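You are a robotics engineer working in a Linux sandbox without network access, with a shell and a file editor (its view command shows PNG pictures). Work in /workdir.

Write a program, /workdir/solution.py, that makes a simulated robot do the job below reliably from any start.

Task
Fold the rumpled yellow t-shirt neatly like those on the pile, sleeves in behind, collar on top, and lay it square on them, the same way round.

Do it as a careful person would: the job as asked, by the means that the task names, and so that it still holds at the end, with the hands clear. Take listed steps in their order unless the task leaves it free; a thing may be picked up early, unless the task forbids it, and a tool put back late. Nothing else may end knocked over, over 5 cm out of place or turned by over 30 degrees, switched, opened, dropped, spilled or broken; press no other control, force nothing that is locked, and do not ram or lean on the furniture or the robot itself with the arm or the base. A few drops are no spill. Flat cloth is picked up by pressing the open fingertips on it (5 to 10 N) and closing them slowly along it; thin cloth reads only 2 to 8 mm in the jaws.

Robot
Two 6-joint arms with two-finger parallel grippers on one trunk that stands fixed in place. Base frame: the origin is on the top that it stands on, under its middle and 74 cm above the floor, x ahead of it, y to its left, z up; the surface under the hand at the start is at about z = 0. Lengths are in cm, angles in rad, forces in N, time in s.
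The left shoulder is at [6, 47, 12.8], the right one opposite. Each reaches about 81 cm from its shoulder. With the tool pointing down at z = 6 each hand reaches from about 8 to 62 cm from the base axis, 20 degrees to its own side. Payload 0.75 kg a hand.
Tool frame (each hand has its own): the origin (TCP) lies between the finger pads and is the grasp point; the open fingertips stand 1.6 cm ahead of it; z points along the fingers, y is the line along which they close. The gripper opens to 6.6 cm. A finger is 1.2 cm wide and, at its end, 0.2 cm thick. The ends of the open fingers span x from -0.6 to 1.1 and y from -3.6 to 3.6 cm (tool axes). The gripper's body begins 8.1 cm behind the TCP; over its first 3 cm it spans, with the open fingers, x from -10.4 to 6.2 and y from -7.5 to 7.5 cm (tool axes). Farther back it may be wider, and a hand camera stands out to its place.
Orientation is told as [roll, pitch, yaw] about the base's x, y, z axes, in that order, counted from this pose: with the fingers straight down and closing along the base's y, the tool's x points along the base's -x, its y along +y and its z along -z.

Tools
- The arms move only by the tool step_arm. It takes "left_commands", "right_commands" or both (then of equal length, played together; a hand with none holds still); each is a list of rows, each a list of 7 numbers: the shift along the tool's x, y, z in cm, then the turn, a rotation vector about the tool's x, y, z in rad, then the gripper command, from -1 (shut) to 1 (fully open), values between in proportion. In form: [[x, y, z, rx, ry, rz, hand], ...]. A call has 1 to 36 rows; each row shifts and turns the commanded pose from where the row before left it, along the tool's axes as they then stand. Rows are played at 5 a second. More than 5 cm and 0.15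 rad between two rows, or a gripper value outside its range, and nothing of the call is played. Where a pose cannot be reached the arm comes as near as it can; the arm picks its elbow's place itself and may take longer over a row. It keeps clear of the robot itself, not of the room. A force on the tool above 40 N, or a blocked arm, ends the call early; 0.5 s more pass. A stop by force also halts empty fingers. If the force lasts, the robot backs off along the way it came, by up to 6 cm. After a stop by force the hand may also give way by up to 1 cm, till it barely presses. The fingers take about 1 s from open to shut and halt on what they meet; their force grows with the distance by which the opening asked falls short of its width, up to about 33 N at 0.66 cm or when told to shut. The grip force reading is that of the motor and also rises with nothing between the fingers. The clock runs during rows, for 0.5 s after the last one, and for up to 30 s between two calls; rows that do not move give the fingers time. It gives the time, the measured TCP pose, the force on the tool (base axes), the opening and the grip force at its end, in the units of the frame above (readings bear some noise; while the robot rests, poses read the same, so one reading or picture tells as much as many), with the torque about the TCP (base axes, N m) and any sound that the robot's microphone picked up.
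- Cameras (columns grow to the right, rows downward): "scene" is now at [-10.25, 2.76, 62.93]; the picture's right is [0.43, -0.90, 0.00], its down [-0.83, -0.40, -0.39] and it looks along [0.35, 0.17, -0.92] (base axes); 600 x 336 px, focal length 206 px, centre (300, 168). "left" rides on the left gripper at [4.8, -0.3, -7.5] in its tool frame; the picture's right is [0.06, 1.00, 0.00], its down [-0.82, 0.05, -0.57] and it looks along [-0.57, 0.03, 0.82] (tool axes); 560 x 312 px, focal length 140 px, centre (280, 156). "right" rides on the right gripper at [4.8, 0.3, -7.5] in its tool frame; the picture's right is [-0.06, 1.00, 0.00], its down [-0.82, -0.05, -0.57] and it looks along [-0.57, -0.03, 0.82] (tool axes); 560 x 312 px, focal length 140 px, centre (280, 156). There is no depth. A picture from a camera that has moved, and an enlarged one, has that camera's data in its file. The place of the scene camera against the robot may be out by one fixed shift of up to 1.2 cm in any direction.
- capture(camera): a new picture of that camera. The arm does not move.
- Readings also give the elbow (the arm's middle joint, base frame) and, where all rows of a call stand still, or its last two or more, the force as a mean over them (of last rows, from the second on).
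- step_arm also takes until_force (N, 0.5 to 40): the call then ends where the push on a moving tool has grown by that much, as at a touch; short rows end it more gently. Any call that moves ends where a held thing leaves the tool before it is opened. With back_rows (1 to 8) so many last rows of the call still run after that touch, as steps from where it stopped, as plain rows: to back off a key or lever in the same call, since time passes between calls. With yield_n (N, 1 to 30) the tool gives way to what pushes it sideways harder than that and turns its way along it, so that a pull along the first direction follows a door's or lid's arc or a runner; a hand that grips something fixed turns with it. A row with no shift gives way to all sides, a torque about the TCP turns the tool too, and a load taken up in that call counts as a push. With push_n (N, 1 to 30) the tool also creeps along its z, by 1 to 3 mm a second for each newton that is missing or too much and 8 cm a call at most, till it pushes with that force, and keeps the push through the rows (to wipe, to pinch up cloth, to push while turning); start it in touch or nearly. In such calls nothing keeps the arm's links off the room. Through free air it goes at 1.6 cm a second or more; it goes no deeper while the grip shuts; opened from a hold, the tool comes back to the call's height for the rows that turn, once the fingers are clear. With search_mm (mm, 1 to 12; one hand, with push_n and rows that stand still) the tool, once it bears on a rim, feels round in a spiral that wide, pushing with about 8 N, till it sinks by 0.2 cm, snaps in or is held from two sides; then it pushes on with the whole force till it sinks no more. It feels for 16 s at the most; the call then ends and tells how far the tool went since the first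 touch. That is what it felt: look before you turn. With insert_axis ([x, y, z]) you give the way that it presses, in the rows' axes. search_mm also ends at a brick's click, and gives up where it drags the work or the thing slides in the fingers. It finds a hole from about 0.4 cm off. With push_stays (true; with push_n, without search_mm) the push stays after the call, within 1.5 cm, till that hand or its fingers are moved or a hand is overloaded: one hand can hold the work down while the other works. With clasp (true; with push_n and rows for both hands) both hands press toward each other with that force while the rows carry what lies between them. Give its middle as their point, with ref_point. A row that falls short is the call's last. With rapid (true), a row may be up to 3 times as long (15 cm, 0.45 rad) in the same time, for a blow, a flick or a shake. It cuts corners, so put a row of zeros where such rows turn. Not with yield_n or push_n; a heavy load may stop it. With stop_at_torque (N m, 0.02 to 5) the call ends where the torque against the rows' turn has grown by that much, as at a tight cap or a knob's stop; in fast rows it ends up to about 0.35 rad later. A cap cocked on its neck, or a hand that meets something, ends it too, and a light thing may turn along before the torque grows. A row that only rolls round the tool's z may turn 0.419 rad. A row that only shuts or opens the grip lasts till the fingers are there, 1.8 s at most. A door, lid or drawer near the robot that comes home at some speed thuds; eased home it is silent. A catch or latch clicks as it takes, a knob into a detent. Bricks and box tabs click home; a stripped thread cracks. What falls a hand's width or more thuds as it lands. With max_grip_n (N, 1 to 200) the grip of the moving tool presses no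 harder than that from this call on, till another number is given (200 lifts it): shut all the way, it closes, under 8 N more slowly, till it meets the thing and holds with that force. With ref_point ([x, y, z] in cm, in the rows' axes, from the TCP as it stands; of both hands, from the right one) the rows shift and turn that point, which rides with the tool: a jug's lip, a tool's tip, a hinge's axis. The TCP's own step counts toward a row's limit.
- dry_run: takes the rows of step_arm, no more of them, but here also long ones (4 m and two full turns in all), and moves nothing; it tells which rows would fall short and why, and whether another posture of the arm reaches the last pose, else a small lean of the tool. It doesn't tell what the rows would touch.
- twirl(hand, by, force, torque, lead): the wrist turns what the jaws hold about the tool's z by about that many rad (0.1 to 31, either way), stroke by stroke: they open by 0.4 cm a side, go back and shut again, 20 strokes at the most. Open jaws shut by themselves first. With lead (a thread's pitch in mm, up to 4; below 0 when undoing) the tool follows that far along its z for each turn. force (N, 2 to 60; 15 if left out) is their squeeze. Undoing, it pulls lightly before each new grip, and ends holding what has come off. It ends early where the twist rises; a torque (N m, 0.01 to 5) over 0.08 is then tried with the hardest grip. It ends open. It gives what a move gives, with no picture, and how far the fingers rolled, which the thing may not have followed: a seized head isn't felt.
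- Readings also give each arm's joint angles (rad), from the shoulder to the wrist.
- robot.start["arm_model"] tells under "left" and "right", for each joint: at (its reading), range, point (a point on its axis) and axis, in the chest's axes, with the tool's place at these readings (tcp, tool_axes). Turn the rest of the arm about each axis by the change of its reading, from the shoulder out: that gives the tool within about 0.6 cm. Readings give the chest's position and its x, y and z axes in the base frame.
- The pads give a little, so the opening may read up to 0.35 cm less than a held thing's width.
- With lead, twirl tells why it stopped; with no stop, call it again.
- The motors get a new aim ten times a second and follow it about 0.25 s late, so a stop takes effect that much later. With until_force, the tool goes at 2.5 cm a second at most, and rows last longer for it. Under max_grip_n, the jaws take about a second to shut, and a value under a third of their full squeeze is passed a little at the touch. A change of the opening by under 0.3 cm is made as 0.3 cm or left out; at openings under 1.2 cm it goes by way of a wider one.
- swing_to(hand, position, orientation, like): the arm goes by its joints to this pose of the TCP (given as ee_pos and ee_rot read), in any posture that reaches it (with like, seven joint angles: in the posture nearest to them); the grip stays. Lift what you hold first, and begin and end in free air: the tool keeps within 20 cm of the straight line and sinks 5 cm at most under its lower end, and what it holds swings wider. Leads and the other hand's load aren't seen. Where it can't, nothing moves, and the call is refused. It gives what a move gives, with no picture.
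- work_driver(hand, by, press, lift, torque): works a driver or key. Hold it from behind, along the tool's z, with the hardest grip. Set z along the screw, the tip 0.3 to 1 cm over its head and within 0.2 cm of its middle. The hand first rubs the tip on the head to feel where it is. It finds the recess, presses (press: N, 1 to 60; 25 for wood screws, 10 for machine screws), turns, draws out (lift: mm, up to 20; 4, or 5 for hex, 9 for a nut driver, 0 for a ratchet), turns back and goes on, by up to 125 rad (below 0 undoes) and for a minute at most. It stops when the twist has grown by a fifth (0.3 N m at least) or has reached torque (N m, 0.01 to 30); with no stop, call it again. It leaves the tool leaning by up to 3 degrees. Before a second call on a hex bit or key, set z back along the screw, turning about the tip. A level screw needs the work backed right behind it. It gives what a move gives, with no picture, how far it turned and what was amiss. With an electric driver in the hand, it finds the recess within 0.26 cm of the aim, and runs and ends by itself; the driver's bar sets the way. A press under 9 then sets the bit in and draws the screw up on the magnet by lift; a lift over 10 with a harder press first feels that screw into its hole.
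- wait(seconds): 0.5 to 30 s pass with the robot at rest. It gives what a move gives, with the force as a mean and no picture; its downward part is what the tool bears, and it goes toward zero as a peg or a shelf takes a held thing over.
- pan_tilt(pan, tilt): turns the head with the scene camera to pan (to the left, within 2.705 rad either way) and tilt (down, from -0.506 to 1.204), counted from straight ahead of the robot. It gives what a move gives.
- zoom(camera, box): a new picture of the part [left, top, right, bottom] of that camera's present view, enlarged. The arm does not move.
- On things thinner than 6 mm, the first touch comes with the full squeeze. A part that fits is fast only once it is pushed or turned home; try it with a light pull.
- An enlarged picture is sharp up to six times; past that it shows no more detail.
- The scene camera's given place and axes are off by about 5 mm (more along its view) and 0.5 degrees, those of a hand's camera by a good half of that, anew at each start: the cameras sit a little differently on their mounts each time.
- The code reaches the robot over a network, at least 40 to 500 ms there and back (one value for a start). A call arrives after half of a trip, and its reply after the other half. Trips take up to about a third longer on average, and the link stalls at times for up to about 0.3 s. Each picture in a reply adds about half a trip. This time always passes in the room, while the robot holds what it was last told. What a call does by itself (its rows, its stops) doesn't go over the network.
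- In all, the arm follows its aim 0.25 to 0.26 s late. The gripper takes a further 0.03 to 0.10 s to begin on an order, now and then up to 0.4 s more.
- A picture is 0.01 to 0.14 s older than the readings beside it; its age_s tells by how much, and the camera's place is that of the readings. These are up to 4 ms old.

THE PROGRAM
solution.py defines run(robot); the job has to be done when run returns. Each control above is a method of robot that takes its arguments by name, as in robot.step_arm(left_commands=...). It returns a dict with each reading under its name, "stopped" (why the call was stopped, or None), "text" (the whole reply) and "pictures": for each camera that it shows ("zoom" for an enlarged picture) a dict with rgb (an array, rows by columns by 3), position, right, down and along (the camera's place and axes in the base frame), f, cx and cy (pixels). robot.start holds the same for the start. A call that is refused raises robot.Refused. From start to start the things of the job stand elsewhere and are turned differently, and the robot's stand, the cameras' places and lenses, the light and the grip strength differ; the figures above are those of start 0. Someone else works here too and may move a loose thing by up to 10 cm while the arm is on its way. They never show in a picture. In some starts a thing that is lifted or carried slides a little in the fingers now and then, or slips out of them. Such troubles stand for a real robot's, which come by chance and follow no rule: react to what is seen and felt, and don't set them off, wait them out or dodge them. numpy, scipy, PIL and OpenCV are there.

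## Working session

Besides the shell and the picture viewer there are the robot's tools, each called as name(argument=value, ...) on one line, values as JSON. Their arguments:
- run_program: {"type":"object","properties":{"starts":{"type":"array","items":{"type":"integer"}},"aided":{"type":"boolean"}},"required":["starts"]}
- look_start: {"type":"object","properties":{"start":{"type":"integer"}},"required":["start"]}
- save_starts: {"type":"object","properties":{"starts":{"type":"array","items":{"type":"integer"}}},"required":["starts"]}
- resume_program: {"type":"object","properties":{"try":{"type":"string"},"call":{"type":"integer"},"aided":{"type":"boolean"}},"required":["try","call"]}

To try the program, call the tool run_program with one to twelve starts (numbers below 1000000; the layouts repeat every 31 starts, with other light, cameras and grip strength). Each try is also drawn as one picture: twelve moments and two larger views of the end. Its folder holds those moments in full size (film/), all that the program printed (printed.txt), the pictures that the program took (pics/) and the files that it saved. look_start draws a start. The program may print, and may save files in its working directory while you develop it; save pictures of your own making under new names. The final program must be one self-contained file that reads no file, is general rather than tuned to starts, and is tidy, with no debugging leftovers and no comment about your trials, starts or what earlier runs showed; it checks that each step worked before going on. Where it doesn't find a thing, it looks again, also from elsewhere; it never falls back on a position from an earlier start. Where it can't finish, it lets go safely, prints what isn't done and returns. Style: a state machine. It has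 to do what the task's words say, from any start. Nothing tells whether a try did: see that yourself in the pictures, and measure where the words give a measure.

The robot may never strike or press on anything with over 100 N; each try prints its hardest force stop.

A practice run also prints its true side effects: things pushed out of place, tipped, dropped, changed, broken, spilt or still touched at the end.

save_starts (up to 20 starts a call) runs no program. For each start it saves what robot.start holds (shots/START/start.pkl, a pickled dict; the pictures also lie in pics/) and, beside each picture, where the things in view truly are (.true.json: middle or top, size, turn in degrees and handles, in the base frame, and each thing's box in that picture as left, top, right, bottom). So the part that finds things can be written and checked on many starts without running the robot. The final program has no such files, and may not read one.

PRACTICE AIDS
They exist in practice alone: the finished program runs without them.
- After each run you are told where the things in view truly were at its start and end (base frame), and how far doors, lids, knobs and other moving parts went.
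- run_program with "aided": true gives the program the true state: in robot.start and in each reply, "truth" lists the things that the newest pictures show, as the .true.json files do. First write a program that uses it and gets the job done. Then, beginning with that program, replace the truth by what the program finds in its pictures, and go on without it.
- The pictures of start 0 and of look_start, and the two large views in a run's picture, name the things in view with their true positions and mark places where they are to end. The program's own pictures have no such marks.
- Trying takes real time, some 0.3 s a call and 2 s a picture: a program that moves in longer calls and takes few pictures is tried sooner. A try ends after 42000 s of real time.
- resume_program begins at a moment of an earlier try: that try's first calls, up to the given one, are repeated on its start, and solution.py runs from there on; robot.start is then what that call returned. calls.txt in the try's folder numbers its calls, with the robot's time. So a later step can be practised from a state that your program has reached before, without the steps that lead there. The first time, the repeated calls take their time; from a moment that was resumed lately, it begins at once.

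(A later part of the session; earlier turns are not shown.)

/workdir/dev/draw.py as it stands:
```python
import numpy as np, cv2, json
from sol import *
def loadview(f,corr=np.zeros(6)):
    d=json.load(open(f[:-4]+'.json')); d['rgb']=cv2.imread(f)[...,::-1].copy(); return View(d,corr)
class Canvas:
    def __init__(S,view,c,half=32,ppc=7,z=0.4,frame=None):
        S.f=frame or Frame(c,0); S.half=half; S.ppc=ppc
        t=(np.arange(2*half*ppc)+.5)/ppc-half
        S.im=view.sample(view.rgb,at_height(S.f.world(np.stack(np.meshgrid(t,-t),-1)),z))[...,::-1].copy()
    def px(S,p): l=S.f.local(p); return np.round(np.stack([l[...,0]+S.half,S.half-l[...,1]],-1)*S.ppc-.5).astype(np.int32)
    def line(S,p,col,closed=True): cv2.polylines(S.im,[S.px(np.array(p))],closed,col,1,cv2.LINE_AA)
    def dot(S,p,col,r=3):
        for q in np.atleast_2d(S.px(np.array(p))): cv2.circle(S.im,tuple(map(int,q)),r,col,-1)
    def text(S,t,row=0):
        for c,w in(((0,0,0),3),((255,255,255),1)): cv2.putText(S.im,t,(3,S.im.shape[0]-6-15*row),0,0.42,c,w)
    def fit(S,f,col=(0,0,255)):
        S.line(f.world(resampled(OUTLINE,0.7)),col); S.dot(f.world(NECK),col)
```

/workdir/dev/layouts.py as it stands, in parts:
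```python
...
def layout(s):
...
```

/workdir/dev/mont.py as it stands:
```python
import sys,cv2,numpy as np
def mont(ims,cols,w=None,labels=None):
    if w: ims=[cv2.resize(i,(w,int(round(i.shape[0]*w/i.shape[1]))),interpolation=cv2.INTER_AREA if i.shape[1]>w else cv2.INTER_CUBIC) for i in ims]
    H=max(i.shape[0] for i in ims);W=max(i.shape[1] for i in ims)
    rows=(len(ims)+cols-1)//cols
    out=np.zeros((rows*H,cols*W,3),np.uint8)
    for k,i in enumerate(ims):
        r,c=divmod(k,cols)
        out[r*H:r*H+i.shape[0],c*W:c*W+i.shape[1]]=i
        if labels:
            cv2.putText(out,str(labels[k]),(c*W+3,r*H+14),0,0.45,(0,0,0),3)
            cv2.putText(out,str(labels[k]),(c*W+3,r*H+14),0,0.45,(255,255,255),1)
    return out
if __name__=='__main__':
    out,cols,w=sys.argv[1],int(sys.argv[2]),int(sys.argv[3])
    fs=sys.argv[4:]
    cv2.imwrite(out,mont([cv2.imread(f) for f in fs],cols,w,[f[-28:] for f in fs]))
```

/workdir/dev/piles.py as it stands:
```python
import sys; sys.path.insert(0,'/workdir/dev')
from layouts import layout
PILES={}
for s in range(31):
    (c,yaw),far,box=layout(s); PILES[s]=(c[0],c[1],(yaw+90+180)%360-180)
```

```bash
cd /workdir && ls old; grep -n "SECOND_FOLD" old/src017/*.py | cut -c1-220; sed -n '/def fold_second_side/,/return State.ASSESS/p' old/src017/i_job.py; for s in 5 14 9 25 27 12 13; do echo == $s; grep -E "look area|truth" runs/017_start$s/log.txt | cut -c1-260 | sed -n '3,9p'; done
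```

```text
sol013.py
sol017.py
sol_010.py
src013
src015
src016
src017
src019
src020
src025
src_010
src_011
src_012a
old/src017/h_survey.py:111:SECOND_FOLD_RISE = np.array([(1.8, 5), (5.5, 10), (10.5, 14.5), (15, 16.5), (19, 16.5)])
old/src017/h_survey.py:112:SECOND_FOLD_SLOPE = np.array([(14, 11.8), (9.5, 8.2), (4.7, 4.4), (0, 1.0)])
old/src017/i_job.py:346:                     for side in SIDES} for profile in (SECOND_FOLD_RISE, SECOND_FOLD_SLOPE)]
    def fold_second_side(self):
        """Lifts the other crease just so far that its side swings under, and sets it down again."""
        trunk, first = self.trunk, self.folded[0]
        way, frame = -first, self.trunk.frame
        top = (3 * CREASE - trunk.reach(first, -5)) / 2
        ends = self._crease_ends(way, top + self.FOLD_MARGIN[1], self._hem_crease(way) + self.FOLD_MARGIN[1])
        shifts = [np.array([-way * self.SLACK, end * 0.4 * self.STRETCH]) for end in (1, -1)]
        widths = [max(trunk.reach(first, spot[1]) + abs(spot[0]) - 0.5, least) for spot, least in zip(ends, (18, 15))]
        options = []
        for spots, shift, width in zip(both_ways(*ends), both_ways(*shifts), both_ways(*widths)):
            points = {side: frame.world(spot) for side, spot in spots.items()}
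            pinches = {side: Pinch(point, frame.angle + QUARTER, strictness=8) for side, point in points.items()}
            legs = [{side: lay_points(frame.world(spots[side] + shift[side]), way * frame.u, profile * width[side] / 19)
                     for side in SIDES} for profile in (SECOND_FOLD_RISE, SECOND_FOLD_SLOPE)]
            options.append((pair_cost(points), (pinches, legs, 3.0)))
        plan, = self._cheapest(options)
        self.hands.pinch(plan.starts, self.FOLD_OPENING, ridges=2)
        self.last_move, self.folded, self.laid_in = State.FOLD_SECOND_SIDE, (first, way), frame
        self.hands.carry(plan.legs[0], 2.8, rest=2)
        self.hands.lay(plan.legs[1], 2.5)
        self.hands.let_go(SIDES, self.RELEASE, self.SWEEP * way * frame.u)
        return State.ASSESS
== 5
[50] 90s/1363 look area 1348 print 62 collar 0.20 hems [1.7, 18.0] | folded () len 41.8 top 1.3 hem(r 0.19 s -0.02) side-1(16.6..15.3 r 0.10 b 0.1) side1(15.3..15.6 r 0.18 b 0.1) print [  0.2 -14.2] wr 8
       truth  neck (-0.3 -0.6 0.2) own (-14.5 -41.4 1.2) (12.1 -41.3 0.2) (22.7 -12.3 0.9) (-10.9 -14.8 2.0) top 3.2 open 0.88 corners (-12.7 -3.6 1.2) (-14.5 -41.4 1.2) (14.2 -41.4 0.2) (21.9 -11.4 0.8)
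[64] 120s/1802 look area 1075 print 65 | folded (1,) len 42.7 top 1.2 hem(r 0.11 s 0.01) side-1(16.1..15.2 r 0.05 b 0.1) side1(8.0..7.8 r 0.09 b 0.2) print [  0.5 -14.4] wr 0
       truth  neck (-0.5 -0.7 0.2) own (-13.9 -42.3 0.7) (-0.0 -42.9 0.3) (-8.4 -8.8 0.1) (-23.5 -10.4 1.0) top 1.8 open 0.71 corners (7.6 -1.6 1.3) (-23.5 -10.4 1.0) (-14.9 -42.5 0.2) (8.7 -42.8 0.5)
[77] 145s/2094 look area 704 print 61 | folded (1, -1) len 42.2 top 1.2 hem(r 0.18 s -0.00) side-1(9.3..9.6 r 0.28 b 0.7) side1(6.6..6.9 r 0.27 b 0.7) print [  0.1 -13.3] wr 7
       truth  neck (-0.2 -0.1 0.7) own (-4.4 -41.6 0.2) (-0.7 -42.3 0.6) (-9.7 -8.5 0.1) (3.2 -7.6 0.5) top 3.6 open 0.48 corners (7.1 -1.7 1.3) (-10.4 -1.5 0.6) (-9.7 -42.4 0.9) (6.7 -42.3 0.8)
[103] 181s/2485 look area 676 print 55 | folded (1, -1) len 44.1 top -0.3 hem(r 0.35 s -0.02) side-1(9.1..10.2 r 0.25 b 1.0) side1(5.8..7.0 r 0.39 b 0.2) print [ -0.5 -15.6] wr 13
== 14
[49] 81s/1199 look area 1355 print 57 collar 0.30 hems [1.8, 22.8] | folded () len 42.0 top 1.3 hem(r 0.11 s 0.00) side-1(17.9..15.1 r 0.05 b 0.1) side1(13.4..16.0 r 0.09 b 0.1) print [ -0.1 -13.3] wr 0
       truth  neck (-0.7 -0.8 0.2) own (-12.9 -41.4 0.7) (14.3 -40.3 0.5) (19.7 -13.7 0.1) (-17.9 -9.4 0.1) top 3.2 open 0.88 corners (16.0 -6.0 0.4) (-16.6 -6.4 2.5) (-15.1 -42.0 0.7) (14.3 -41.4 0.2)
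[63] 108s/1565 look area 1131 print 61 | folded (1,) len 42.3 top 2.4 hem(r 0.12 s 0.02) side-1(18.3..14.7 r 0.09 b 0.1) side1(7.9..10.2 r 0.09 b 0.2) print [  0.2 -11.9] wr 0
       truth  neck (-2.0 -0.4 0.2) own (-12.9 -41.9 0.6) (2.0 -40.7 0.1) (-7.1 -8.3 0.6) (-24.2 -8.9 0.9) top 2.8 open 0.74 corners (7.0 -0.4 1.5) (-24.2 -8.9 0.9) (-14.6 -42.6 0.7) (10.1 -39.7 0.2)
[76] 130s/1867 look area 669 print 66 | folded (1, -1) len 40.4 top 2.0 hem(r 0.18 s 0.06) side-1(9.9..10.3 r 0.20 b 0.5) side1(6.0..6.3 r 0.21 b 0.1) print [ -0.9 -11. ] wr 3
       truth  neck (-1.0 0.0 0.3) own (-5.2 -40.7 0.2) (-0.8 -40.3 0.5) (-9.6 -7.5 0.1) (1.8 -7.2 0.8) top 4.0 open 0.46 corners (5.0 0.0 1.7) (-10.6 -0.9 0.7) (-10.7 -40.9 1.1) (6.1 -40.0 1.3)
       truth hands(-2.3 -3.8 34.2) neck (-2.2 1.8 33.6) own (-11.3 -12.9 0.2) (-2.8 -11.1 0.2) (6.8 2.4 18.2) (-7.6 -1.8 22.5) top 37.8 open 0.21 
== 9
[50] 84s/1305 look area 1360 print 62 collar 0.19 hems [0.6, 14.4] | folded () len 42.3 top 1.0 hem(r 0.14 s -0.01) side-1(17.4..15.7 r 0.08 b 0.2) side1(15.8..16.0 r 0.04 b 0.1) print [  0.5 -13.7] wr 7
       truth  neck (0.0 -0.3 0.2) own (-14.0 -41.1 0.8) (14.9 -41.9 0.2) (13.4 -15.0 3.1) (-10.5 -13.8 2.3) top 3.1 open 0.87 corners (14.4 -4.7 1.3) (-12.3 -2.9 1.2) (-15.7 -41.3 0.2) (15.9 -42.1 0.5)
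[66] 112s/1703 look area 1104 print 67 | folded (1,) len 42.9 top 1.3 hem(r 0.26 s 0.05) side-1(17.2..15.0 r 0.04 b 0.1) side1(9.0..7.4 r 0.20 b 0.5) print [  0.5 -13.4] wr 0
       truth  neck (-1.0 -0.6 0.7) own (-12.9 -42.4 0.4) (-2.6 -40.8 0.2) (-4.7 -6.9 0.1) (-23.8 -9.8 0.5) top 2.0 open 0.72 corners (9.0 -1.4 1.2) (-23.8 -9.8 0.5) (-15.0 -42.9 0.2) (7.0 -41.6 1.7)
[79] 135s/1984 look area 734 print 62 | folded (1, -1) len 42.3 top 1.9 hem(r 0.30 s 0.07) side-1(9.7..8.4 r 0.21 b 0.5) side1(8.4..7.1 r 0.17 b 0.3) print [  0.4 -12.4] wr 0
       truth  neck (-1.3 -0.0 0.2) own (-5.1 -41.9 0.2) (-3.3 -39.6 0.2) (-5.7 -6.1 0.1) (3.1 -7.8 0.9) top 2.9 open 0.5 corners (8.6 -0.5 1.1) (-9.8 -0.8 1.6) (-8.3 -42.6 1.2) (7.2 -40.8 0.4)
       truth hands(-24.5 6.1 45.4) neck (-26.8 10.8 46.2) own (-35.7 0.3 9.9) (-15.2 5.5 7.7) (-15.6 8.9 31.5) (-28.7 8.0 33.5) top 49.7 open 0.15 
== 25
[49] 87s/1283 look area 1384 print 62 collar 0.25 hems [1.1, 10.1] | folded () len 42.7 top 1.4 hem(r 0.22 s -0.04) side-1(16.4..15.4 r 0.18 b 0.4) side1(16.2..15.5 r 0.05 b 0.1) print [ -0.7 -13.7] wr 0
       truth  neck (0.8 -0.5 0.2) own (-15.3 -40.5 1.8) (14.2 -42.7 1.4) (12.9 -14.8 2.7) (-19.3 -10.4 0.4) top 2.7 open 0.9 corners (14.7 -4.5 1.3) (-17.6 -6.6 1.8) (-15.3 -40.5 1.8) (15.2 -42.8 1.1)
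[68] 124s/1840 look area 1109 print 64 | folded (1,) len 43.4 top 1.1 hem(r 0.16 s -0.03) side-1(16.4..15.1 r 0.08 b 0.2) side1(8.8..8.1 r 0.21 b 0.3) print [ -0.3 -13.5] wr 0
       truth  neck (0.7 -0.6 0.2) own (-14.5 -42.2 1.5) (0.1 -42.0 0.1) (-5.7 -8.4 0.4) (-23.1 -9.4 0.1) top 1.9 open 0.73 corners (9.1 -0.9 1.1) (-23.1 -9.4 0.1) (-14.5 -42.4 0.4) (8.1 -42.1 0.2)
[81] 148s/2138 look area 746 print 64 | folded (1, -1) len 42.8 top 1.4 hem(r 0.12 s 0.00) side-1(8.4..9.2 r 0.46 b 1.3) side1(8.0..8.8 r 0.08 b 0.1) print [  0.7 -12.9] wr 1
       truth  neck (0.4 -0.3 0.2) own (-5.3 -42.3 0.2) (0.9 -41.9 0.2) (-7.8 -7.8 0.1) (4.1 -7.4 1.1) top 2.5 open 0.5 corners (7.9 0.3 0.6) (-9.7 -2.0 1.1) (-9.5 -41.6 0.8) (8.6 -41.4 0.9)
[95] 170s/2299 look area 745 print 64 | folded (1, -1) len 42.8 top 1.4 hem(r 0.12 s 0.00) side-1(8.3..9.1 r 0.46 b 1.3) side1(8.1..8.9 r 0.07 b 0.1) print [  0.7 -13. ] wr 0
== 27
       truth  neck (-0.4 -0.6 0.5) own (1.1 -21.2 0.7) (1.4 -41.9 0.2) (20.4 -16.5 0.7) (-21.3 -0.7 1.0) top 5.3 open 0.66 corners (-7.4 0.5 0.4) (-21.9 -4.7 1.0) (0.7 -42.9 0.2) (20.8 -17.6 0.7)
[48] 94s/1255 look area 1390 print 59 collar 0.15 hems [1.0, 17.9] | folded () len 42.1 top 1.5 hem(r 0.14 s -0.05) side-1(14.9..15.8 r 0.08 b 0.1) side1(16.4..15.5 r 0.08 b 0.1) print [  1.1 -14.9] wr 10
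       truth  neck (0.2 -0.5 0.2) own (-14.3 -41.1 1.4) (14.4 -42.9 0.2) (22.0 -12.7 1.1) (-20.8 -11.4 0.8) top 3.4 open 0.9 corners (-16.0 -5.5 0.4) (-15.6 -40.2 0.2) (15.6 -42.9 0.2) (18.5 -7.6 0.6)
[63] 126s/1709 look area 1040 print 60 | folded (1,) len 42.9 top 1.6 hem(r 0.08 s -0.01) side-1(15.7..15.2 r 0.05 b 0.1) side1(7.5..7.5 r 0.15 b 0.3) print [  1.  -14.5] wr 0
       truth  neck (-0.3 -1.1 0.2) own (-13.5 -42.1 0.5) (-0.2 -42.8 0.5) (-8.7 -10.6 0.1) (-23.1 -10.9 1.2) top 2.5 open 0.69 corners (6.9 -1.4 1.6) (-23.1 -10.9 1.2) (-15.4 -42.5 0.2) (7.4 -43.0 0.9)
[76] 151s/2026 look area 633 print 41 collar 0.40 hems [19.6, 43.5] | folded (1, -1) len 30.9 top -0.3 hem(r 6.08 s 3.08) side-1(13.4..11.6 r 0.81 b 2.2) side1(3.6..1.9 r 0.63 b 0.2) print [ -1.6 -14.8] wr 1
       truth  neck (-1.8 -2.1 1.6) own (-8.1 -42.2 0.5) (-7.8 -43.0 0.6) (-14.1 -10.1 0.1) (-1.7 -7.8 0.7) top 3.1 open 0.45 corners (2.0 -1.7 0.1) (-13.0 -2.3 0.8) (-13.8 -42.4 0.8) (0.1 -43.9 0.5)
== 12
[50] 88s/1411 look area 1396 print 60 collar 0.14 hems [0.4, 18.5] | folded () len 42.1 top 1.2 hem(r 0.05 s -0.05) side-1(16.3..15.3 r 0.05 b 0.1) side1(15.9..15.4 r 0.07 b 0.1) print [ -0.2 -14.5] wr 4
       truth  neck (0.1 -0.6 0.2) own (-14.5 -41.4 1.3) (15.8 -42.8 0.5) (23.9 -10.7 0.2) (-11.6 -14.9 2.1) top 2.4 open 0.9 corners (-9.9 -1.3 0.6) (-14.6 -41.5 0.2) (15.8 -42.8 0.5) (23.9 -10.7 0.2)
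[65] 118s/1902 look area 1052 print 60 | folded (1,) len 42.7 top 1.3 hem(r 0.08 s -0.02) side-1(15.8..15.2 r 0.04 b 0.1) side1(7.7..6.9 r 0.17 b 0.4) print [  0.  -14.6] wr 0
       truth  neck (-0.1 -0.7 0.2) own (-14.8 -42.0 1.3) (-2.6 -42.6 0.1) (-8.6 -8.2 0.1) (-23.7 -9.6 0.9) top 2.1 open 0.69 corners (8.0 -1.7 1.2) (-23.7 -9.6 0.9) (-14.9 -42.1 0.2) (6.3 -43.1 1.3)
[78] 142s/2180 look area 652 print 58 collar 0.34 hems [] | folded (1, -1) len 42.3 top 1.0 hem(r 25.68 s -0.04) side-1(7.9..6.6 r 0.06 b 0.1) side1(7.8..6.7 r 0.09 b 0.2) print [  1.4 -13.6] wr 0
       truth  neck (0.5 -0.5 0.2) own (0.2 -41.4 0.6) (-2.9 -42.0 0.1) (-8.8 -7.7 0.1) (3.4 -6.9 0.8) top 2.8 open 0.44 corners (8.2 -1.4 0.8) (-10.1 -1.8 1.4) (-6.7 -42.2 1.5) (6.5 -42.8 0.9)
== 13
[50] 95s/1314 look area 1368 print 60 collar 0.32 hems [1.0, 11.8] | folded () len 42.3 top 1.6 hem(r 0.18 s 0.02) side-1(17.9..15.0 r 0.15 b 0.2) side1(14.7..15.6 r 0.08 b 0.1) print [  0.1 -13.5] wr 2
       truth  neck (-0.1 -0.8 0.2) own (-12.9 -41.4 0.7) (15.1 -41.5 1.0) (17.1 -14.7 2.7) (-20.1 -9.6 0.1) top 3.0 open 0.89 corners (14.3 -5.0 0.2) (-21.6 -9.6 0.7) (-15.0 -42.0 1.0) (15.1 -41.5 1.0)
[64] 125s/1765 look area 1090 print 62 | folded (1,) len 42.6 top 2.0 hem(r 0.12 s -0.00) side-1(15.3..15.3 r 0.07 b 0.1) side1(8.3..8.3 r 0.21 b 0.6) print [  0.7 -12.9] wr 0
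       truth  neck (1.4 -0.6 0.2) own (-14.0 -41.4 0.9) (-0.1 -42.0 0.1) (-6.7 -10.1 0.1) (-23.6 -8.0 0.6) top 2.5 open 0.72 corners (8.2 -0.5 1.0) (-23.6 -8.0 0.6) (-15.1 -41.8 1.2) (7.5 -42.6 0.8)
[77] 150s/2086 look area 692 print 59 collar 0.38 hems [] | folded (1, -1) len 42.0 top 1.3 hem(r 1.94 s -0.03) side-1(9.7..10.2 r 0.33 b 1.0) side1(6.1..6.5 r 0.18 b 0.4) print [  0.2 -12.3] wr 9
       truth  neck (0.5 -0.5 1.3) own (-6.0 -41.1 0.2) (-2.1 -42.4 0.2) (-9.3 -10.6 0.1) (2.0 -6.8 1.2) top 4.0 open 0.47 corners (6.1 -0.5 0.8) (-10.7 -1.7 0.7) (-10.5 -41.7 1.3) (5.1 -41.9 1.3)
```

```bash
cd /workdir && for s in 24 29 8 5 12; do echo == $s; grep -E "^   pile" runs/017_start$s/log.txt | cut -c1-250; grep -m1 -A9 "FOLD_FIRST_SIDE" runs/017_start$s/log.txt | grep -v press | cut -c1-250; done; python -c "
import sys; sys.path.insert(0,'dev')
from piles import PILES
from layouts import layout
print({s:(round(p[0]),round(p[1]),round(p[2]),layout(s)[1]) for s,p in PILES.items()})"
```

```text
== 24
   pile [ 13.5 -23. ] -2 strips {'1l': (7.4, [30.0, 8.0], 30), '1r': (18.6, [21.0, 10.0], -68), '-1l': (13.5, [31.0, 17.0], 7), '-1r': (4.2, [34.0, 2.0], -30)}
[50] 90s/1414 FOLD_FIRST_SIDE
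   plan [18.9, 18.6, 16.4, 5.6] 4.9 [-1, ([34.0, 2.0], -30)] {'r': [(7, 40), (-1, 24), (-1, 48)], 'l': [(-23, 0), (-31, 60), (-31, 0)]} 0.2s
     carry [61] 113s/1838 r [ 34.4 -34.3  35.2] lag[ 0.   0.4 -0.3] w0.32 q[ 0.5 -0.3  1.5 -0.1  1.6  0.5] | l [  0.3 -16.   34.3] lag[ 0.4  0.1 -1.2] w0.25 q[ 1.7  0.3  1.  -0.2  0.8  1.2]
     carry [63] 118s/1931 r [52.3 -4.   3.9] lag[-0.1 -0.5 -0.6] w0.32 q[ 0.9  0.8  1.1 -0.5  0.9  1.2] | l [17.8 14.9  4.3] lag[-0.  -0.2 -0.2] w0.25 q[ 1.2  0.1  2.  -0.   1.   0.7]
     carry [64] 120s/1963 r [55.1  0.9  1. ] lag[ 0.  -0.4 -0.6] w0.32 q[ 0.9  1.   0.9 -0.8  0.8  1.4] | l [20.4 19.4  1. ] lag[ 0.  -0.2 -0.2] w0.25 q[ 1.1  0.1  2.2 -0.   0.9  0.5]
     laid [64] 120s/1963 r err[0.2 0.1 0. ] w0.32 | l err[ 0.1  0.  -0. ] w0.25
[69] 127s/2024 look area 1114 print 62 collar 0.14 hems [7.8, 12.0] | folded (-1,) len 41.3 top 1.7 hem(r 1.01 s 0.01) side-1(9.9..15.1 r 0.08 b 0.1) side1(6.5..16.0 r 0.84 b 0.8) print [ -2.5 -12.5] wr 9
       truth  neck (0.3 -0.4 0.2) own (-6.3 -40.3 0.2) (8.9 -40.7 0.2) (22.0 -14.0 0.7) (0.8 -9.7 0.3) top 3.6 open 0.72 corners (-9.0 -0.5 1.1) (-14.5 -40.5 0.2) (15.6 -36.3 0.6) (22.0 -14.0 0.7)
== 29
   pile [  6.2 -22.1] 1 strips {'1l': (6.6, [36.0, 2.0], 30), '1r': (16.0, [31.0, 4.0], -75), '-1l': (13.5, [31.0, 17.0], 7), '-1r': (2.7, [33.0, 2.0], -38)}
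[49] 90s/1362 FOLD_FIRST_SIDE
   plan [28.6, 16.0, 44.7, 3.1] 3.8 [-1, ([33.0, 2.0], -38)] {'r': [(-17, 35), (-8, 24), (-8, 36)], 'l': [(-47, 0), (-38, 60), (-38, 0)]} 0.2s
     carry [55] 105s/1575 r [ 28.1 -34.6  35.4] lag[ 0.2  0.1 -0.1] w0.29 q[ 0.7 -0.5  1.6 -0.2  1.7  0.8] | l [ -3.6 -11.9  33.9] lag[ 0.4 -0.1 -1.6] w0.25 q[1.5 0.3 1.  0.7 1.1 0.7]
     carry [57] 110s/1688 r [49.9 -6.9  3.9] lag[ 0.1 -0.7 -0.6] w0.29 q[ 0.8  0.7  1.1 -0.3  1.   1.1] | l [18.1 16.9  4.2] lag[ 0.2  0.1 -0.3] w0.23 q[ 1.2  0.1  2.1 -0.   1.   0.5]
     carry [58] 112s/1728 r [53.1 -2.3  1.1] lag[ 0.3 -0.9 -0.5] w0.29 q[ 0.9  0.9  1.  -0.6  0.9  1.3] | l [21.2 20.7  1.2] lag[ 0.4  0.  -0.1] w0.23 q[ 1.1  0.1  2.2 -0.   0.9  0.4]
     laid [58] 112s/1728 r err[ 0.2 -0.2  0.1] w0.29 | l err[ 0.2 -0.   0.2] w0.23
[63] 119s/1796 look area 1059 print 60 collar 0.36 hems [8.0, 21.6] | folded (-1,) len 41.9 top 1.7 hem(r 0.16 s 0.08) side-1(9.1..8.5 r 0.31 b 1.1) side1(9.9..16.4 r 0.26 b 0.3) print [ -0.3 -11.6] wr 1
       truth  neck (-1.8 -0.8 0.2) own (-5.3 -41.6 0.2) (13.9 -40.7 0.2) (22.8 -9.8 0.6) (-0.9 -12.7 0.1) top 3.1 open 0.69 corners (-9.5 -1.0 0.7) (-7.9 -42.7 1.3) (15.4 -40.6 1.4) (22.8 -9.8 0.6)
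== 8
   pile [ 22.6 -24. ] -24 strips {'1l': (14.0, [34.0, 8.0], 30), '1r': (19.3, [33.0, 13.0], -90), '-1l': (13.6, [31.0, 17.0], 7), '-1r': (5.7, [29.0, 15.0], -53)}
[51] 82s/1332 FOLD_FIRST_SIDE
   plan [47.6, 22.4, 14.4, 6.3] 3.2 [-1, ([29.0, 15.0], -53)] {'r': [(-8, 0), (127, 12), (127, 36)], 'l': [(172, 15), (-53, 24), (-53, 0)]} 0.2s
     carry [59] 100s/1593 r [ 14.7 -18.9  34.9] lag[-0.3  0.1 -0.6] w0.29 q[ 1.3 -0.3  1.4 -0.   1.8 -0.9] | l [-9.2 10.8 34.5] lag[ 0.4 -0.2 -1. ] w0.20 q[ 2.1  0.   1.2 -0.4  1.7  1.1]
     carry [61] 104s/1696 r [43.5  2.8  4.2] lag[-0.1 -0.1 -0.3] w0.29 q[ 0.9  0.8  1.   0.1  1.  -1.4] | l [19.4 32.8  4.7] lag[ 0.4 -0.1  0.2] w0.20 q[ 0.8 -0.4  2.5 -0.   1.  -0.1]
     carry [62] 106s/1727 r [47.4  6.   1. ] lag[-0.2 -0.1 -0.3] w0.27 q[ 0.8  0.9  1.   0.3  0.7 -1.6] | l [23.2 35.9  1. ] lag[ 0.6 -0.2  0.2] w0.20 q[ 0.6 -0.2  2.6 -0.   0.8 -0.3]
     laid [62] 106s/1727 r err[-0.2  0.   0. ] w0.27 | l err[ 0.2 -0.1  0. ] w0.20
[67] 113s/1783 look area 1134 print 60 collar 0.20 hems [5.1, 24.4] | folded (-1,) len 41.6 top 1.5 hem(r 0.77 s 0.04) side-1(8.3..15.9 r 0.12 b 0.2) side1(6.1..16.4 r 0.13 b 0.1) print [ -3.3 -13.5] wr 15
       truth  neck (0.3 -0.5 0.2) own (-8.7 -41.2 0.2) (9.4 -40.7 0.2) (21.5 -15.3 1.6) (4.3 -9.9 0.1) top 4.1 open 0.74 corners (-8.5 -0.5 1.3) (-15.4 -40.3 0.2) (15.6 -38.6 1.3) (21.6 -15.5 0.8)
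== 5
   pile [ 22.3 -22. ] 33 strips {'1l': (7.8, [30.0, 8.0], 30), '1r': (23.8, [33.0, 17.0], -98), '-1l': (13.6, [31.0, 17.0], 7), '-1r': (10.3, [33.0, 15.0], -53)}
[50] 90s/1363 FOLD_FIRST_SIDE
   plan [8.0, 24.9, 15.0, 77.8] 3.0 [1, ([30.0, 8.0], 30)] {'l': [(0, 25), (30, 12), (30, 12)], 'r': [(0, 5), (30, 84), (30, 24)]} 0.2s
     carry [56] 107s/1588 l [30.5 44.5 35.4] lag[ 0.1 -0.2 -0.1] w0.28 q[ 0.1 -0.4  1.5  0.   1.8  0.6] | r [-3.4 26.5 33.2] lag[ 0.4  0.2 -2.3] w0.32 q[1.6 0.7 0.7 0.8 0.4 0.6]
     carry [58] 112s/1694 l [48.4 13.9  4.1] lag[-0.1  0.4 -0.4] w0.28 q[ 0.7  0.6  1.3 -0.1  1.1  1.3] | r [14.4 -4.9  4.4] lag[ 0.2  0.  -0.1] w0.21 q[ 1.5  0.3  1.7 -0.2  1.   1.1]
     carry [59] 114s/1734 l [51.1  9.2  1.1] lag[ 0.1  0.5 -0.3] w0.28 q[ 0.7  0.8  1.  -0.1  1.1  1.3] | r [17.2 -9.4  1.1] lag[ 0.8 -0.2 -0. ] w0.21 q[ 1.5  0.3  1.9 -0.5  1.   1.3]
     laid [59] 114s/1734 l err[0.2 0.1 0.1] w0.28 | r err[ 0.6 -0.2  0.1] w0.21
[64] 120s/1802 look area 1075 print 65 | folded (1,) len 42.7 top 1.2 hem(r 0.11 s 0.01) side-1(16.1..15.2 r 0.05 b 0.1) side1(8.0..7.8 r 0.09 b 0.2) print [  0.5 -14.4] wr 0
       truth  neck (-0.5 -0.7 0.2) own (-13.9 -42.3 0.7) (-0.0 -42.9 0.3) (-8.4 -8.8 0.1) (-23.5 -10.4 1.0) top 1.8 open 0.71 corners (7.6 -1.6 1.3) (-23.5 -10.4 1.0) (-14.9 -42.5 0.2) (8.7 -42.8 0.5)
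== 12
   pile [ 29.7 -25.7] -12 strips {'1l': (5.1, [30.0, 6.0], 30), '1r': (18.4, [19.0, 10.0], -68), '-1l': (13.1, [31.0, 17.0], 7), '-1r': (6.1, [31.0, 15.0], -53)}
[50] 88s/1412 FOLD_FIRST_SIDE
   plan [5.5, 19.3, 13.8, 58.7] 2.1 [1, ([30.0, 6.0], 30)] {'l': [(0, 35), (30, 12), (30, 24)], 'r': [(0, 5), (30, 84), (30, 0)]} 0.2s
     carry [57] 104s/1672 l [30.6 42.4 35.5] lag[ 0.2 -0.2  0. ] w0.22 q[ 0.2 -0.4  1.5 -0.   1.8  0.7] | r [-4.6 25.3 33.4] lag[ 0.1  0.3 -2.1] w0.30 q[1.6 0.6 0.8 0.9 0.4 0.5]
     carry [59] 109s/1782 l [48.3 11.8  4.2] lag[-0.1  0.4 -0.3] w0.22 q[ 0.8  0.7  1.1 -0.2  1.2  1.3] | r [13.7 -6.2  4.5] lag[0.4 0.  0. ] w0.26 q[ 1.4  0.3  1.7 -0.   1.1  0.9]
     carry [60] 111s/1820 l [51.   7.1  1.1] lag[-0.   0.3 -0.2] w0.22 q[ 0.8  0.8  1.  -0.4  1.1  1.5] | r [ 15.8 -10.7   0.6] lag[ 0.3 -0.2 -0.4] w0.26 q[ 1.3  0.3  1.9 -0.   0.9  0.8]
     laid [60] 111s/1820 l err[ 0.1 -0.1  0.1] w0.22 | r err[-0.1 -0.2 -0.4] w0.26
[65] 118s/1902 look area 1052 print 60 | folded (1,) len 42.7 top 1.3 hem(r 0.08 s -0.02) side-1(15.8..15.2 r 0.04 b 0.1) side1(7.7..6.9 r 0.17 b 0.4) print [  0.  -14.6] wr 0
       truth  neck (-0.1 -0.7 0.2) own (-14.8 -42.0 1.3) (-2.6 -42.6 0.1) (-8.6 -8.2 0.1) (-23.7 -9.6 0.9) top 2.1 open 0.69 corners (8.0 -1.7 1.2) (-23.7 -9.6 0.9) (-14.9 -42.1 0.2) (6.3 -43.1 1.3)
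{0: (23, -9, -1, 65), 1: (11, 22, -164, 35), 2: (23, -17, 4, 65), 3: (13, 23, -180, 40), 4: (24, -19, -22, 65), 5: (23, -22, 32, 65), 6: (24, -20, -27, 65), 7: (11, -21, -32, 60), 8: (23, -24, -24, 60), 9: (27, -23, 17, 65), 10: (20, 17, -154, 40), 11: (20, -14, 17, 65), 12: (30, -26, -12, 65), 13: (29, -33, 33, 65), 14: (30, -25, 8, 65), 15: (14, -23, 2, 65), 16: (29, -32, -19, 65), 17: (29, -29, -30, 65), 18: (2, 22, 165, 35), 19: (6, -22, -6, 55), 20: (26, -25, -25, 65), 21: (11, -21, 16, 55), 22: (18, -24, -18, 60), 23: (23, 8, 179, 40), 24: (14, -23, -2, 65), 25: (25, -22, 22, 60), 26: (11, -21, 30, 60), 27: (18, -23, -7, 65), 28: (22, -15, 25, 60), 29: (6, -22, 1, 60), 30: (21, -19, -30, 60)}
```

```bash
cd /workdir && cat dev/sheet.py; python dev/sheet.py 017 24,29,8 'look' 6 1500; ls view | head
```

```text
import sys,glob,cv2,numpy as np,re
sys.path.insert(0,'/workdir/dev')
from mont import mont
# sheet.py run starts(comma) regex cols width
run,starts,pat,cols,w=sys.argv[1],sys.argv[2].split(','),sys.argv[3],int(sys.argv[4]),int(sys.argv[5])
ims=[];lab=[]
for s in starts:
    for f in sorted(glob.glob(f'/workdir/runs/{run}_start{s}/d[0-9]*.png')):
        n=f.split('/')[-1][1:-4]
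        if re.search(pat,n): im=cv2.imread(f); ims.append(cv2.resize(im,(w,w),interpolation=cv2.INTER_AREA)); lab.append(f'{s}:{n}')
cv2.imwrite('/workdir/view/a.png',mont(ims,cols,None,lab)); print(len(ims))
14
a.png
b.png
```

```bash
cd /workdir && python dev/sheet.py 017 24,29,8 'look' 5 280
```

```text
14
```

View /workdir/view/a.png

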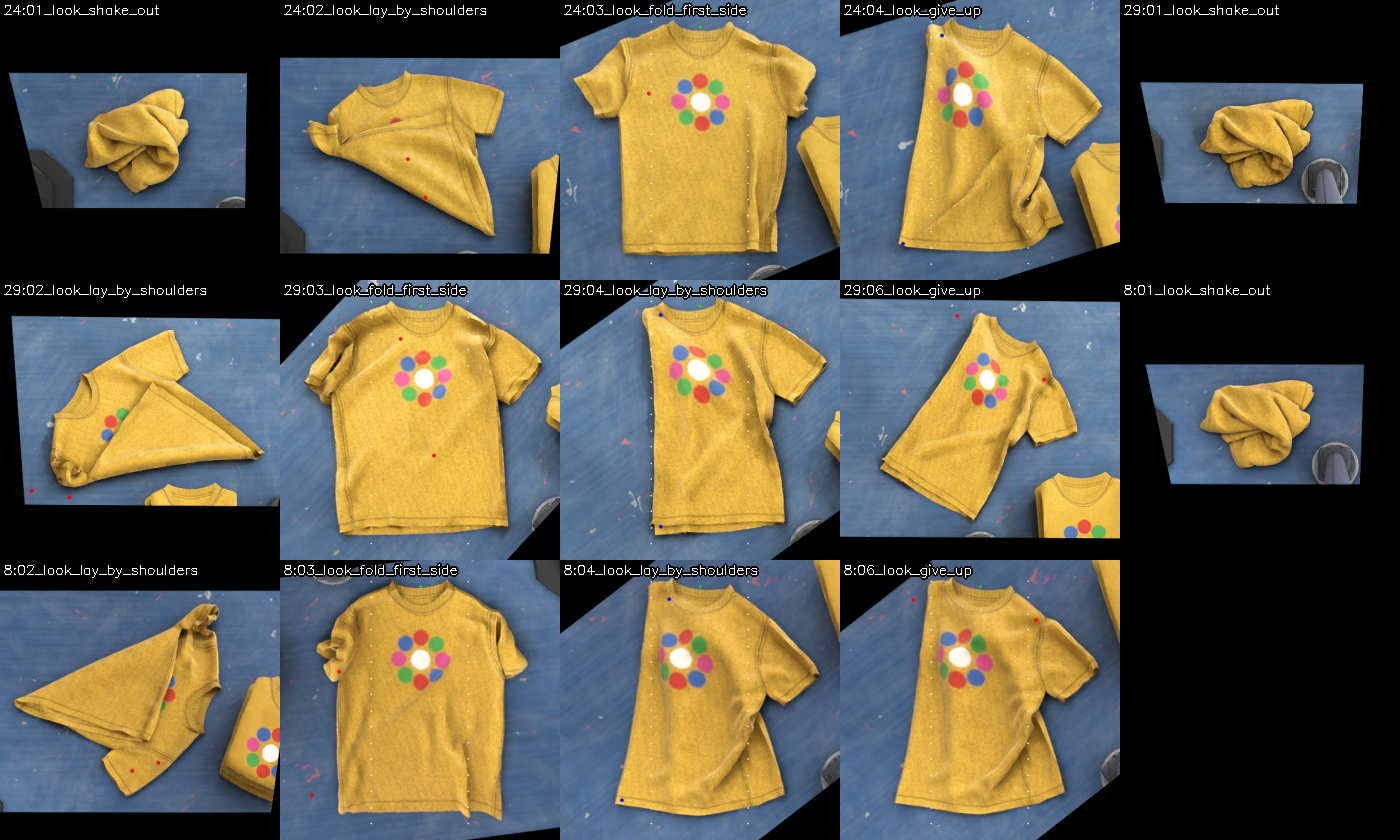

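```bash
cd /workdir && grep -l "would meet" runs/0*/log.txt | tr '\n' ' '; grep -h -A2 "would meet" runs/01[5-9]*/log.txt runs/02*/log.txt | cut -c1-330 | head -24; echo; sed -n 1,200p runs/025_start25/log.txt | cut -c1-260 | head -40
```

```text
runs/012_start10/log.txt runs/012_start18/log.txt runs/015_start5/log.txt runs/019_start25/log.txt runs/020_start25/log.txt    TEXT 103 left hand out of reach, approached as far as the arm can: row 6 (row 6: the arm would meet the robot's body; short by 0.3 cm and 0.0 rad)
   SETBACK [103] 187s/7767 l [8.4 1.9 2.1] w2.20 q[ 1.6  0.2  2.1 -0.8  0.4  1.5] | r [17.6 -9.7  2.7] w2.13 q[1.2 0.2 2.  0.2 0.8 2.2]
fold_in_half: a hand fell short of its pose
--
   TEXT 14 left hand out of reach, approached as far as the arm can: row 5 (row 5: the arm would meet the robot's body; short by 0.5 cm and 0.017 rad)
   SETBACK [14] 172s/459 l [6.9 2.3 2.1] w0.48 q[1.5 0.2 2.2 0.  0.2 0.6] | r [12.5 -9.9  2.4] w0.33 q[1.3 0.1 2.1 0.2 0.8 2.3]
fold_in_half: a hand fell short of its pose
--
   TEXT 35 left hand out of reach, approached as far as the arm can: row 6 (row 6: the arm would meet the robot's body; short by 0.4 cm and 0.0 rad) / the left forearm leant on something, up to 5 N
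   SETBACK [35] 191s/884 l [ 12.9 -21.7   7.8] w2.48 q[ 1.6  0.9  0.7 -0.7  1.   0.3] | r [ 15.2 -29.9   8.1] w2.52 q[ 0.3 -0.7  2.8  0.8  1.  -2.1]
lay_on_pile: a hand fell short of its pose

{'TIME_LIMIT': 900, 'resume': {'correction': [0.0795, 0.4793, 0.5153, -0.0002, -0.0028, -0.0043], 'last_move': 'FOLD_IN_HALF', 'folded': [1, -1], 'laid_in': [48.37, 15.42, 0.4686]}}
   pile [ 24.3 -21.5] 22 strips {'1l': (9.6, [33.0, 12.0], 38), '1r': (58.9, [19.0, 10.0], -68), '-1l': (7.6, [31.0, 17.0], 38), '-1r': (16.6, [35.0, 11.0], -45)}
[4] 216s/9 look area 368 print 63 | folded (1, -1) len 20.3 top 1.5 hem(r 0.23 s 0.02) side-1(8.6..7.8 r 0.15 b 0.3) side1(9.6..8.7 r 0.20 b 0.3) print [  0.9 -12.2] wr 0
       truth  neck (1.3 0.7 0.2) own (-4.4 -12.3 0.1) (1.7 -11.7 0.1) (-5.5 -5.4 0.8) (5.3 -5.5 2.2) top 4.1 open 0.26 corners (9.9 0.8 1.0) (-8.8 -1.3 0.9) (-7.6 -19.3 1.4) (8.6 -19.5 1.8)
[4] 216s/9 LAY_ON_PILE
   plan [0.0, 0.0] 9.4 [] {'l': [(0.5, 0.0, -0.8), (0.7, -0.3, -0.6), (0.7, -0.3, -0.6), (0.7, 0.0, -0.7)], 'r': [(0.5, 0.0, -0.8), (0.7, -0.3, -0.6), (0.7, -0.3, -0.6), (0.5, -0.0, -0.8)]} 0.1s
     rock left [1.16, 1.16] level 0.16
     press l r=37 tilt=32 z4.5 F3>z3.1 F3>z1.2 F3>z1.1 F17>z1.2 F11>z1.2 F4>z1.0 F4 e[0.  0.3] W0.89 21s
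     rock right [0.99, 0.8] level 0.131
     press r r=49 tilt=32 z4.7 F3>z3.3 F4>z1.0 F8>z1.0 F15>z0.8 F4>z0.4 F7 e[-0.2 -0.2] W0.70 14s
     carry [25] 256s/657 l [17.  13.2 22.9] lag[-0.5  0.2 -1.3] w0.85 q[ 0.9 -0.4  2.2  0.9  0.9 -2.1] | r [19.9  3.8 23.1] lag[-0.3 -0.2 -1.1] w0.63 q[1.  0.4 1.3 0.9 1.4 0.8]
       truth hands(0.0 0.0 23.0) neck (2.8 5.4 10.5) own (-8.1 2.9 9.5) (6.0 2.7 10.7) (-4.0 3.6 13.4) (5.8 5.2 17.2) top 27.5 open 0.15 
   find_pile err 0.23 shift 0.0
     carry [31] 262s/798 l [ 31.7 -13.2  22.5] lag[ 0.2  0.3 -1.7] w0.85 q[ 1.   0.6  1.   0.6  0.9 -1.7] | r [ 34.8 -22.1  23.5] lag[-0.2  0.1 -0.7] w0.63 q[0.3 0.3 1.4 0.8 1.9 0.3]
       truth hands(0.0 0.0 23.0) neck (3.2 5.3 10.6) own (-7.7 2.1 9.1) (6.5 2.9 11.0) (-3.7 3.1 13.0) (5.8 5.2 17.5) top 27.6 open 0.14 
     carry [35] 265s/867 l [ 26.3 -15.5  15. ] lag[ 0.1  0.3 -1.1] w0.85 q[ 1.1  0.6  1.2  0.7  0.6 -1.8] | r [ 30.1 -24.4  14.5] lag[-0.1 -0.  -0.6] w0.63 q[ 0.3  0.2  1.8  0.8  1.7 -0. ]
       truth hands(0.0 0.0 14.7) neck (1.3 9.5 3.3) own (-9.6 5.9 5.9) (3.9 8.2 4.5) (-4.6 5.4 6.4) (4.9 7.6 9.4) top 18.4 open 0.18 
     carry [37] 267s/950 l [ 17.7 -18.9   7.3] lag[ 0.2  0.6 -1.5] w0.85 q[ 1.5  0.7  1.2 -0.4  0.5 -1. ] | r [ 21.3 -28.1   8. ] lag[ 0.1 -0.2 -0.4] w0.63 q[ 0.4 -0.3  2.5  0.6  1.1 -0.3]
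       truth hands(0.0 0.0 7.6) neck (-0.3 15.1 6.4) own (-11.2 11.5 6.5) (3.6 14.8 6.7) (-5.8 9.7 7.4) (4.2 9.5 9.4) top 11.3 open 0.25 
     laid [38] 267s/961 l err[ 0.1  0.3 -0.4] w0.85 | r err[ 0.2 -0.2  0.3] w0.63
[40] 271s/1028 CHECK_PILE
       truth  neck (0.1 10.1 6.4) own (-10.9 6.7 6.3) (3.8 9.5 6.6) (-5.8 4.8 7.3) (4.5 4.3 9.0) top 10.3 open 0.27 corners (9.6 9.8 7.4) (-9.8 8.2 8.7) (-7.8 -10.4 8.1) (7.7 -9.9 8.2)
   END pile [24.27, -21.54, 0.39] State.DONE
[43] 275s/1036 DONE
The shirt lies folded on the pile.
FINISHED [46] 282s/1046 setbacks 0
```

```bash
cd /workdir && ls runs/017_start12/pics | tr '\n' ' ' | cut -c1-900; echo; cat runs/017_start12/states.txt | cut -c1-300 | tail -2; cat dev/t_fit.py dev/looks.py; python dev/sheet.py 017 12,13,27,21,2 'look' 6 240
```

```text
000_left.json 000_left.png 000_right.json 000_right.png 000_scene.json 000_scene.png 003_scene.json 003_scene.png 005_zoom.json 005_zoom.png 006_zoom.json 006_zoom.png 009_zoom.json 009_zoom.png 010_zoom.json 010_zoom.png 012_scene.json 012_scene.png 013_zoom.json 013_zoom.png 025_scene.json 025_scene.png 026_zoom.json 026_zoom.png 042_scene.json 042_scene.png 043_zoom.json 043_zoom.png 062_scene.json 062_scene.png 063_zoom.json 063_zoom.png 081_scene.json 081_scene.png 082_zoom.json 082_zoom.png 097_scene.json 097_scene.png 098_zoom.json 098_zoom.png 

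import sys,pickle,time; sys.path.insert(0,'/workdir/dev')
from draw import *
np.set_printoptions(precision=2,suppress=True)
S=pickle.load(open('dev/set007.pkl','rb')); R=[]
for name,sight,T,pile in S:
    sil=sight.silhouette; t0=time.time(); fits=fit_pattern(sil) if sil.area>450 else []; t1=time.time(); b=Body(sil); R.append((fits,b))
    if b.error<1.6: print(name,f'area {sil.area:.0f} err {b.error:.2f} hem {np.abs(b.gaps[:11]).max():.1f} fl {np.abs(b.gaps[11:27]).max():.1f} top {np.abs(b.gaps[27:]).max():.1f}',b.strain,f'{t1-t0:.1f} {time.time()-t1:.1f}')
pickle.dump(R,open('dev/fits007.pkl','wb'))
import sys,glob,json,re,os; sys.path.insert(0,'/workdir/dev')
from sol import *
from mont import mont
def pic(f): d=json.load(open(f[:-4]+'.json')); d['rgb']=cv2.imread(f)[...,::-1].copy(); return d
class Replay:
    def capture(S,camera): return {'pictures':{'scene':S.scene}}
    def zoom(S,camera,box): return {'pictures':{'zoom':S.z}}
def looks(d):
    """(call, eyes) for each scene+zoom pair of a run"""
    m=re.search(r'cal (\[.*?\])',open(d+'/log.txt').read()); R=Replay(); e=Eyes(R)
    if m: e.correction=np.array(eval(m[1]))
    for f in sorted(glob.glob(d+'/pics/*_scene.png')):
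        n=int(os.path.basename(f)[:3]); z=f'{d}/pics/{n+1:03d}_zoom.png'
        if not os.path.exists(z): continue
        R.scene,R.z=pic(f),pic(z); e.capture()
        if e.pile is None: e.find_pile(); e.table=Table(e.overview)
        yield n+1,e
24cat: runs/017_start12/states.txt: No such file or directory
```

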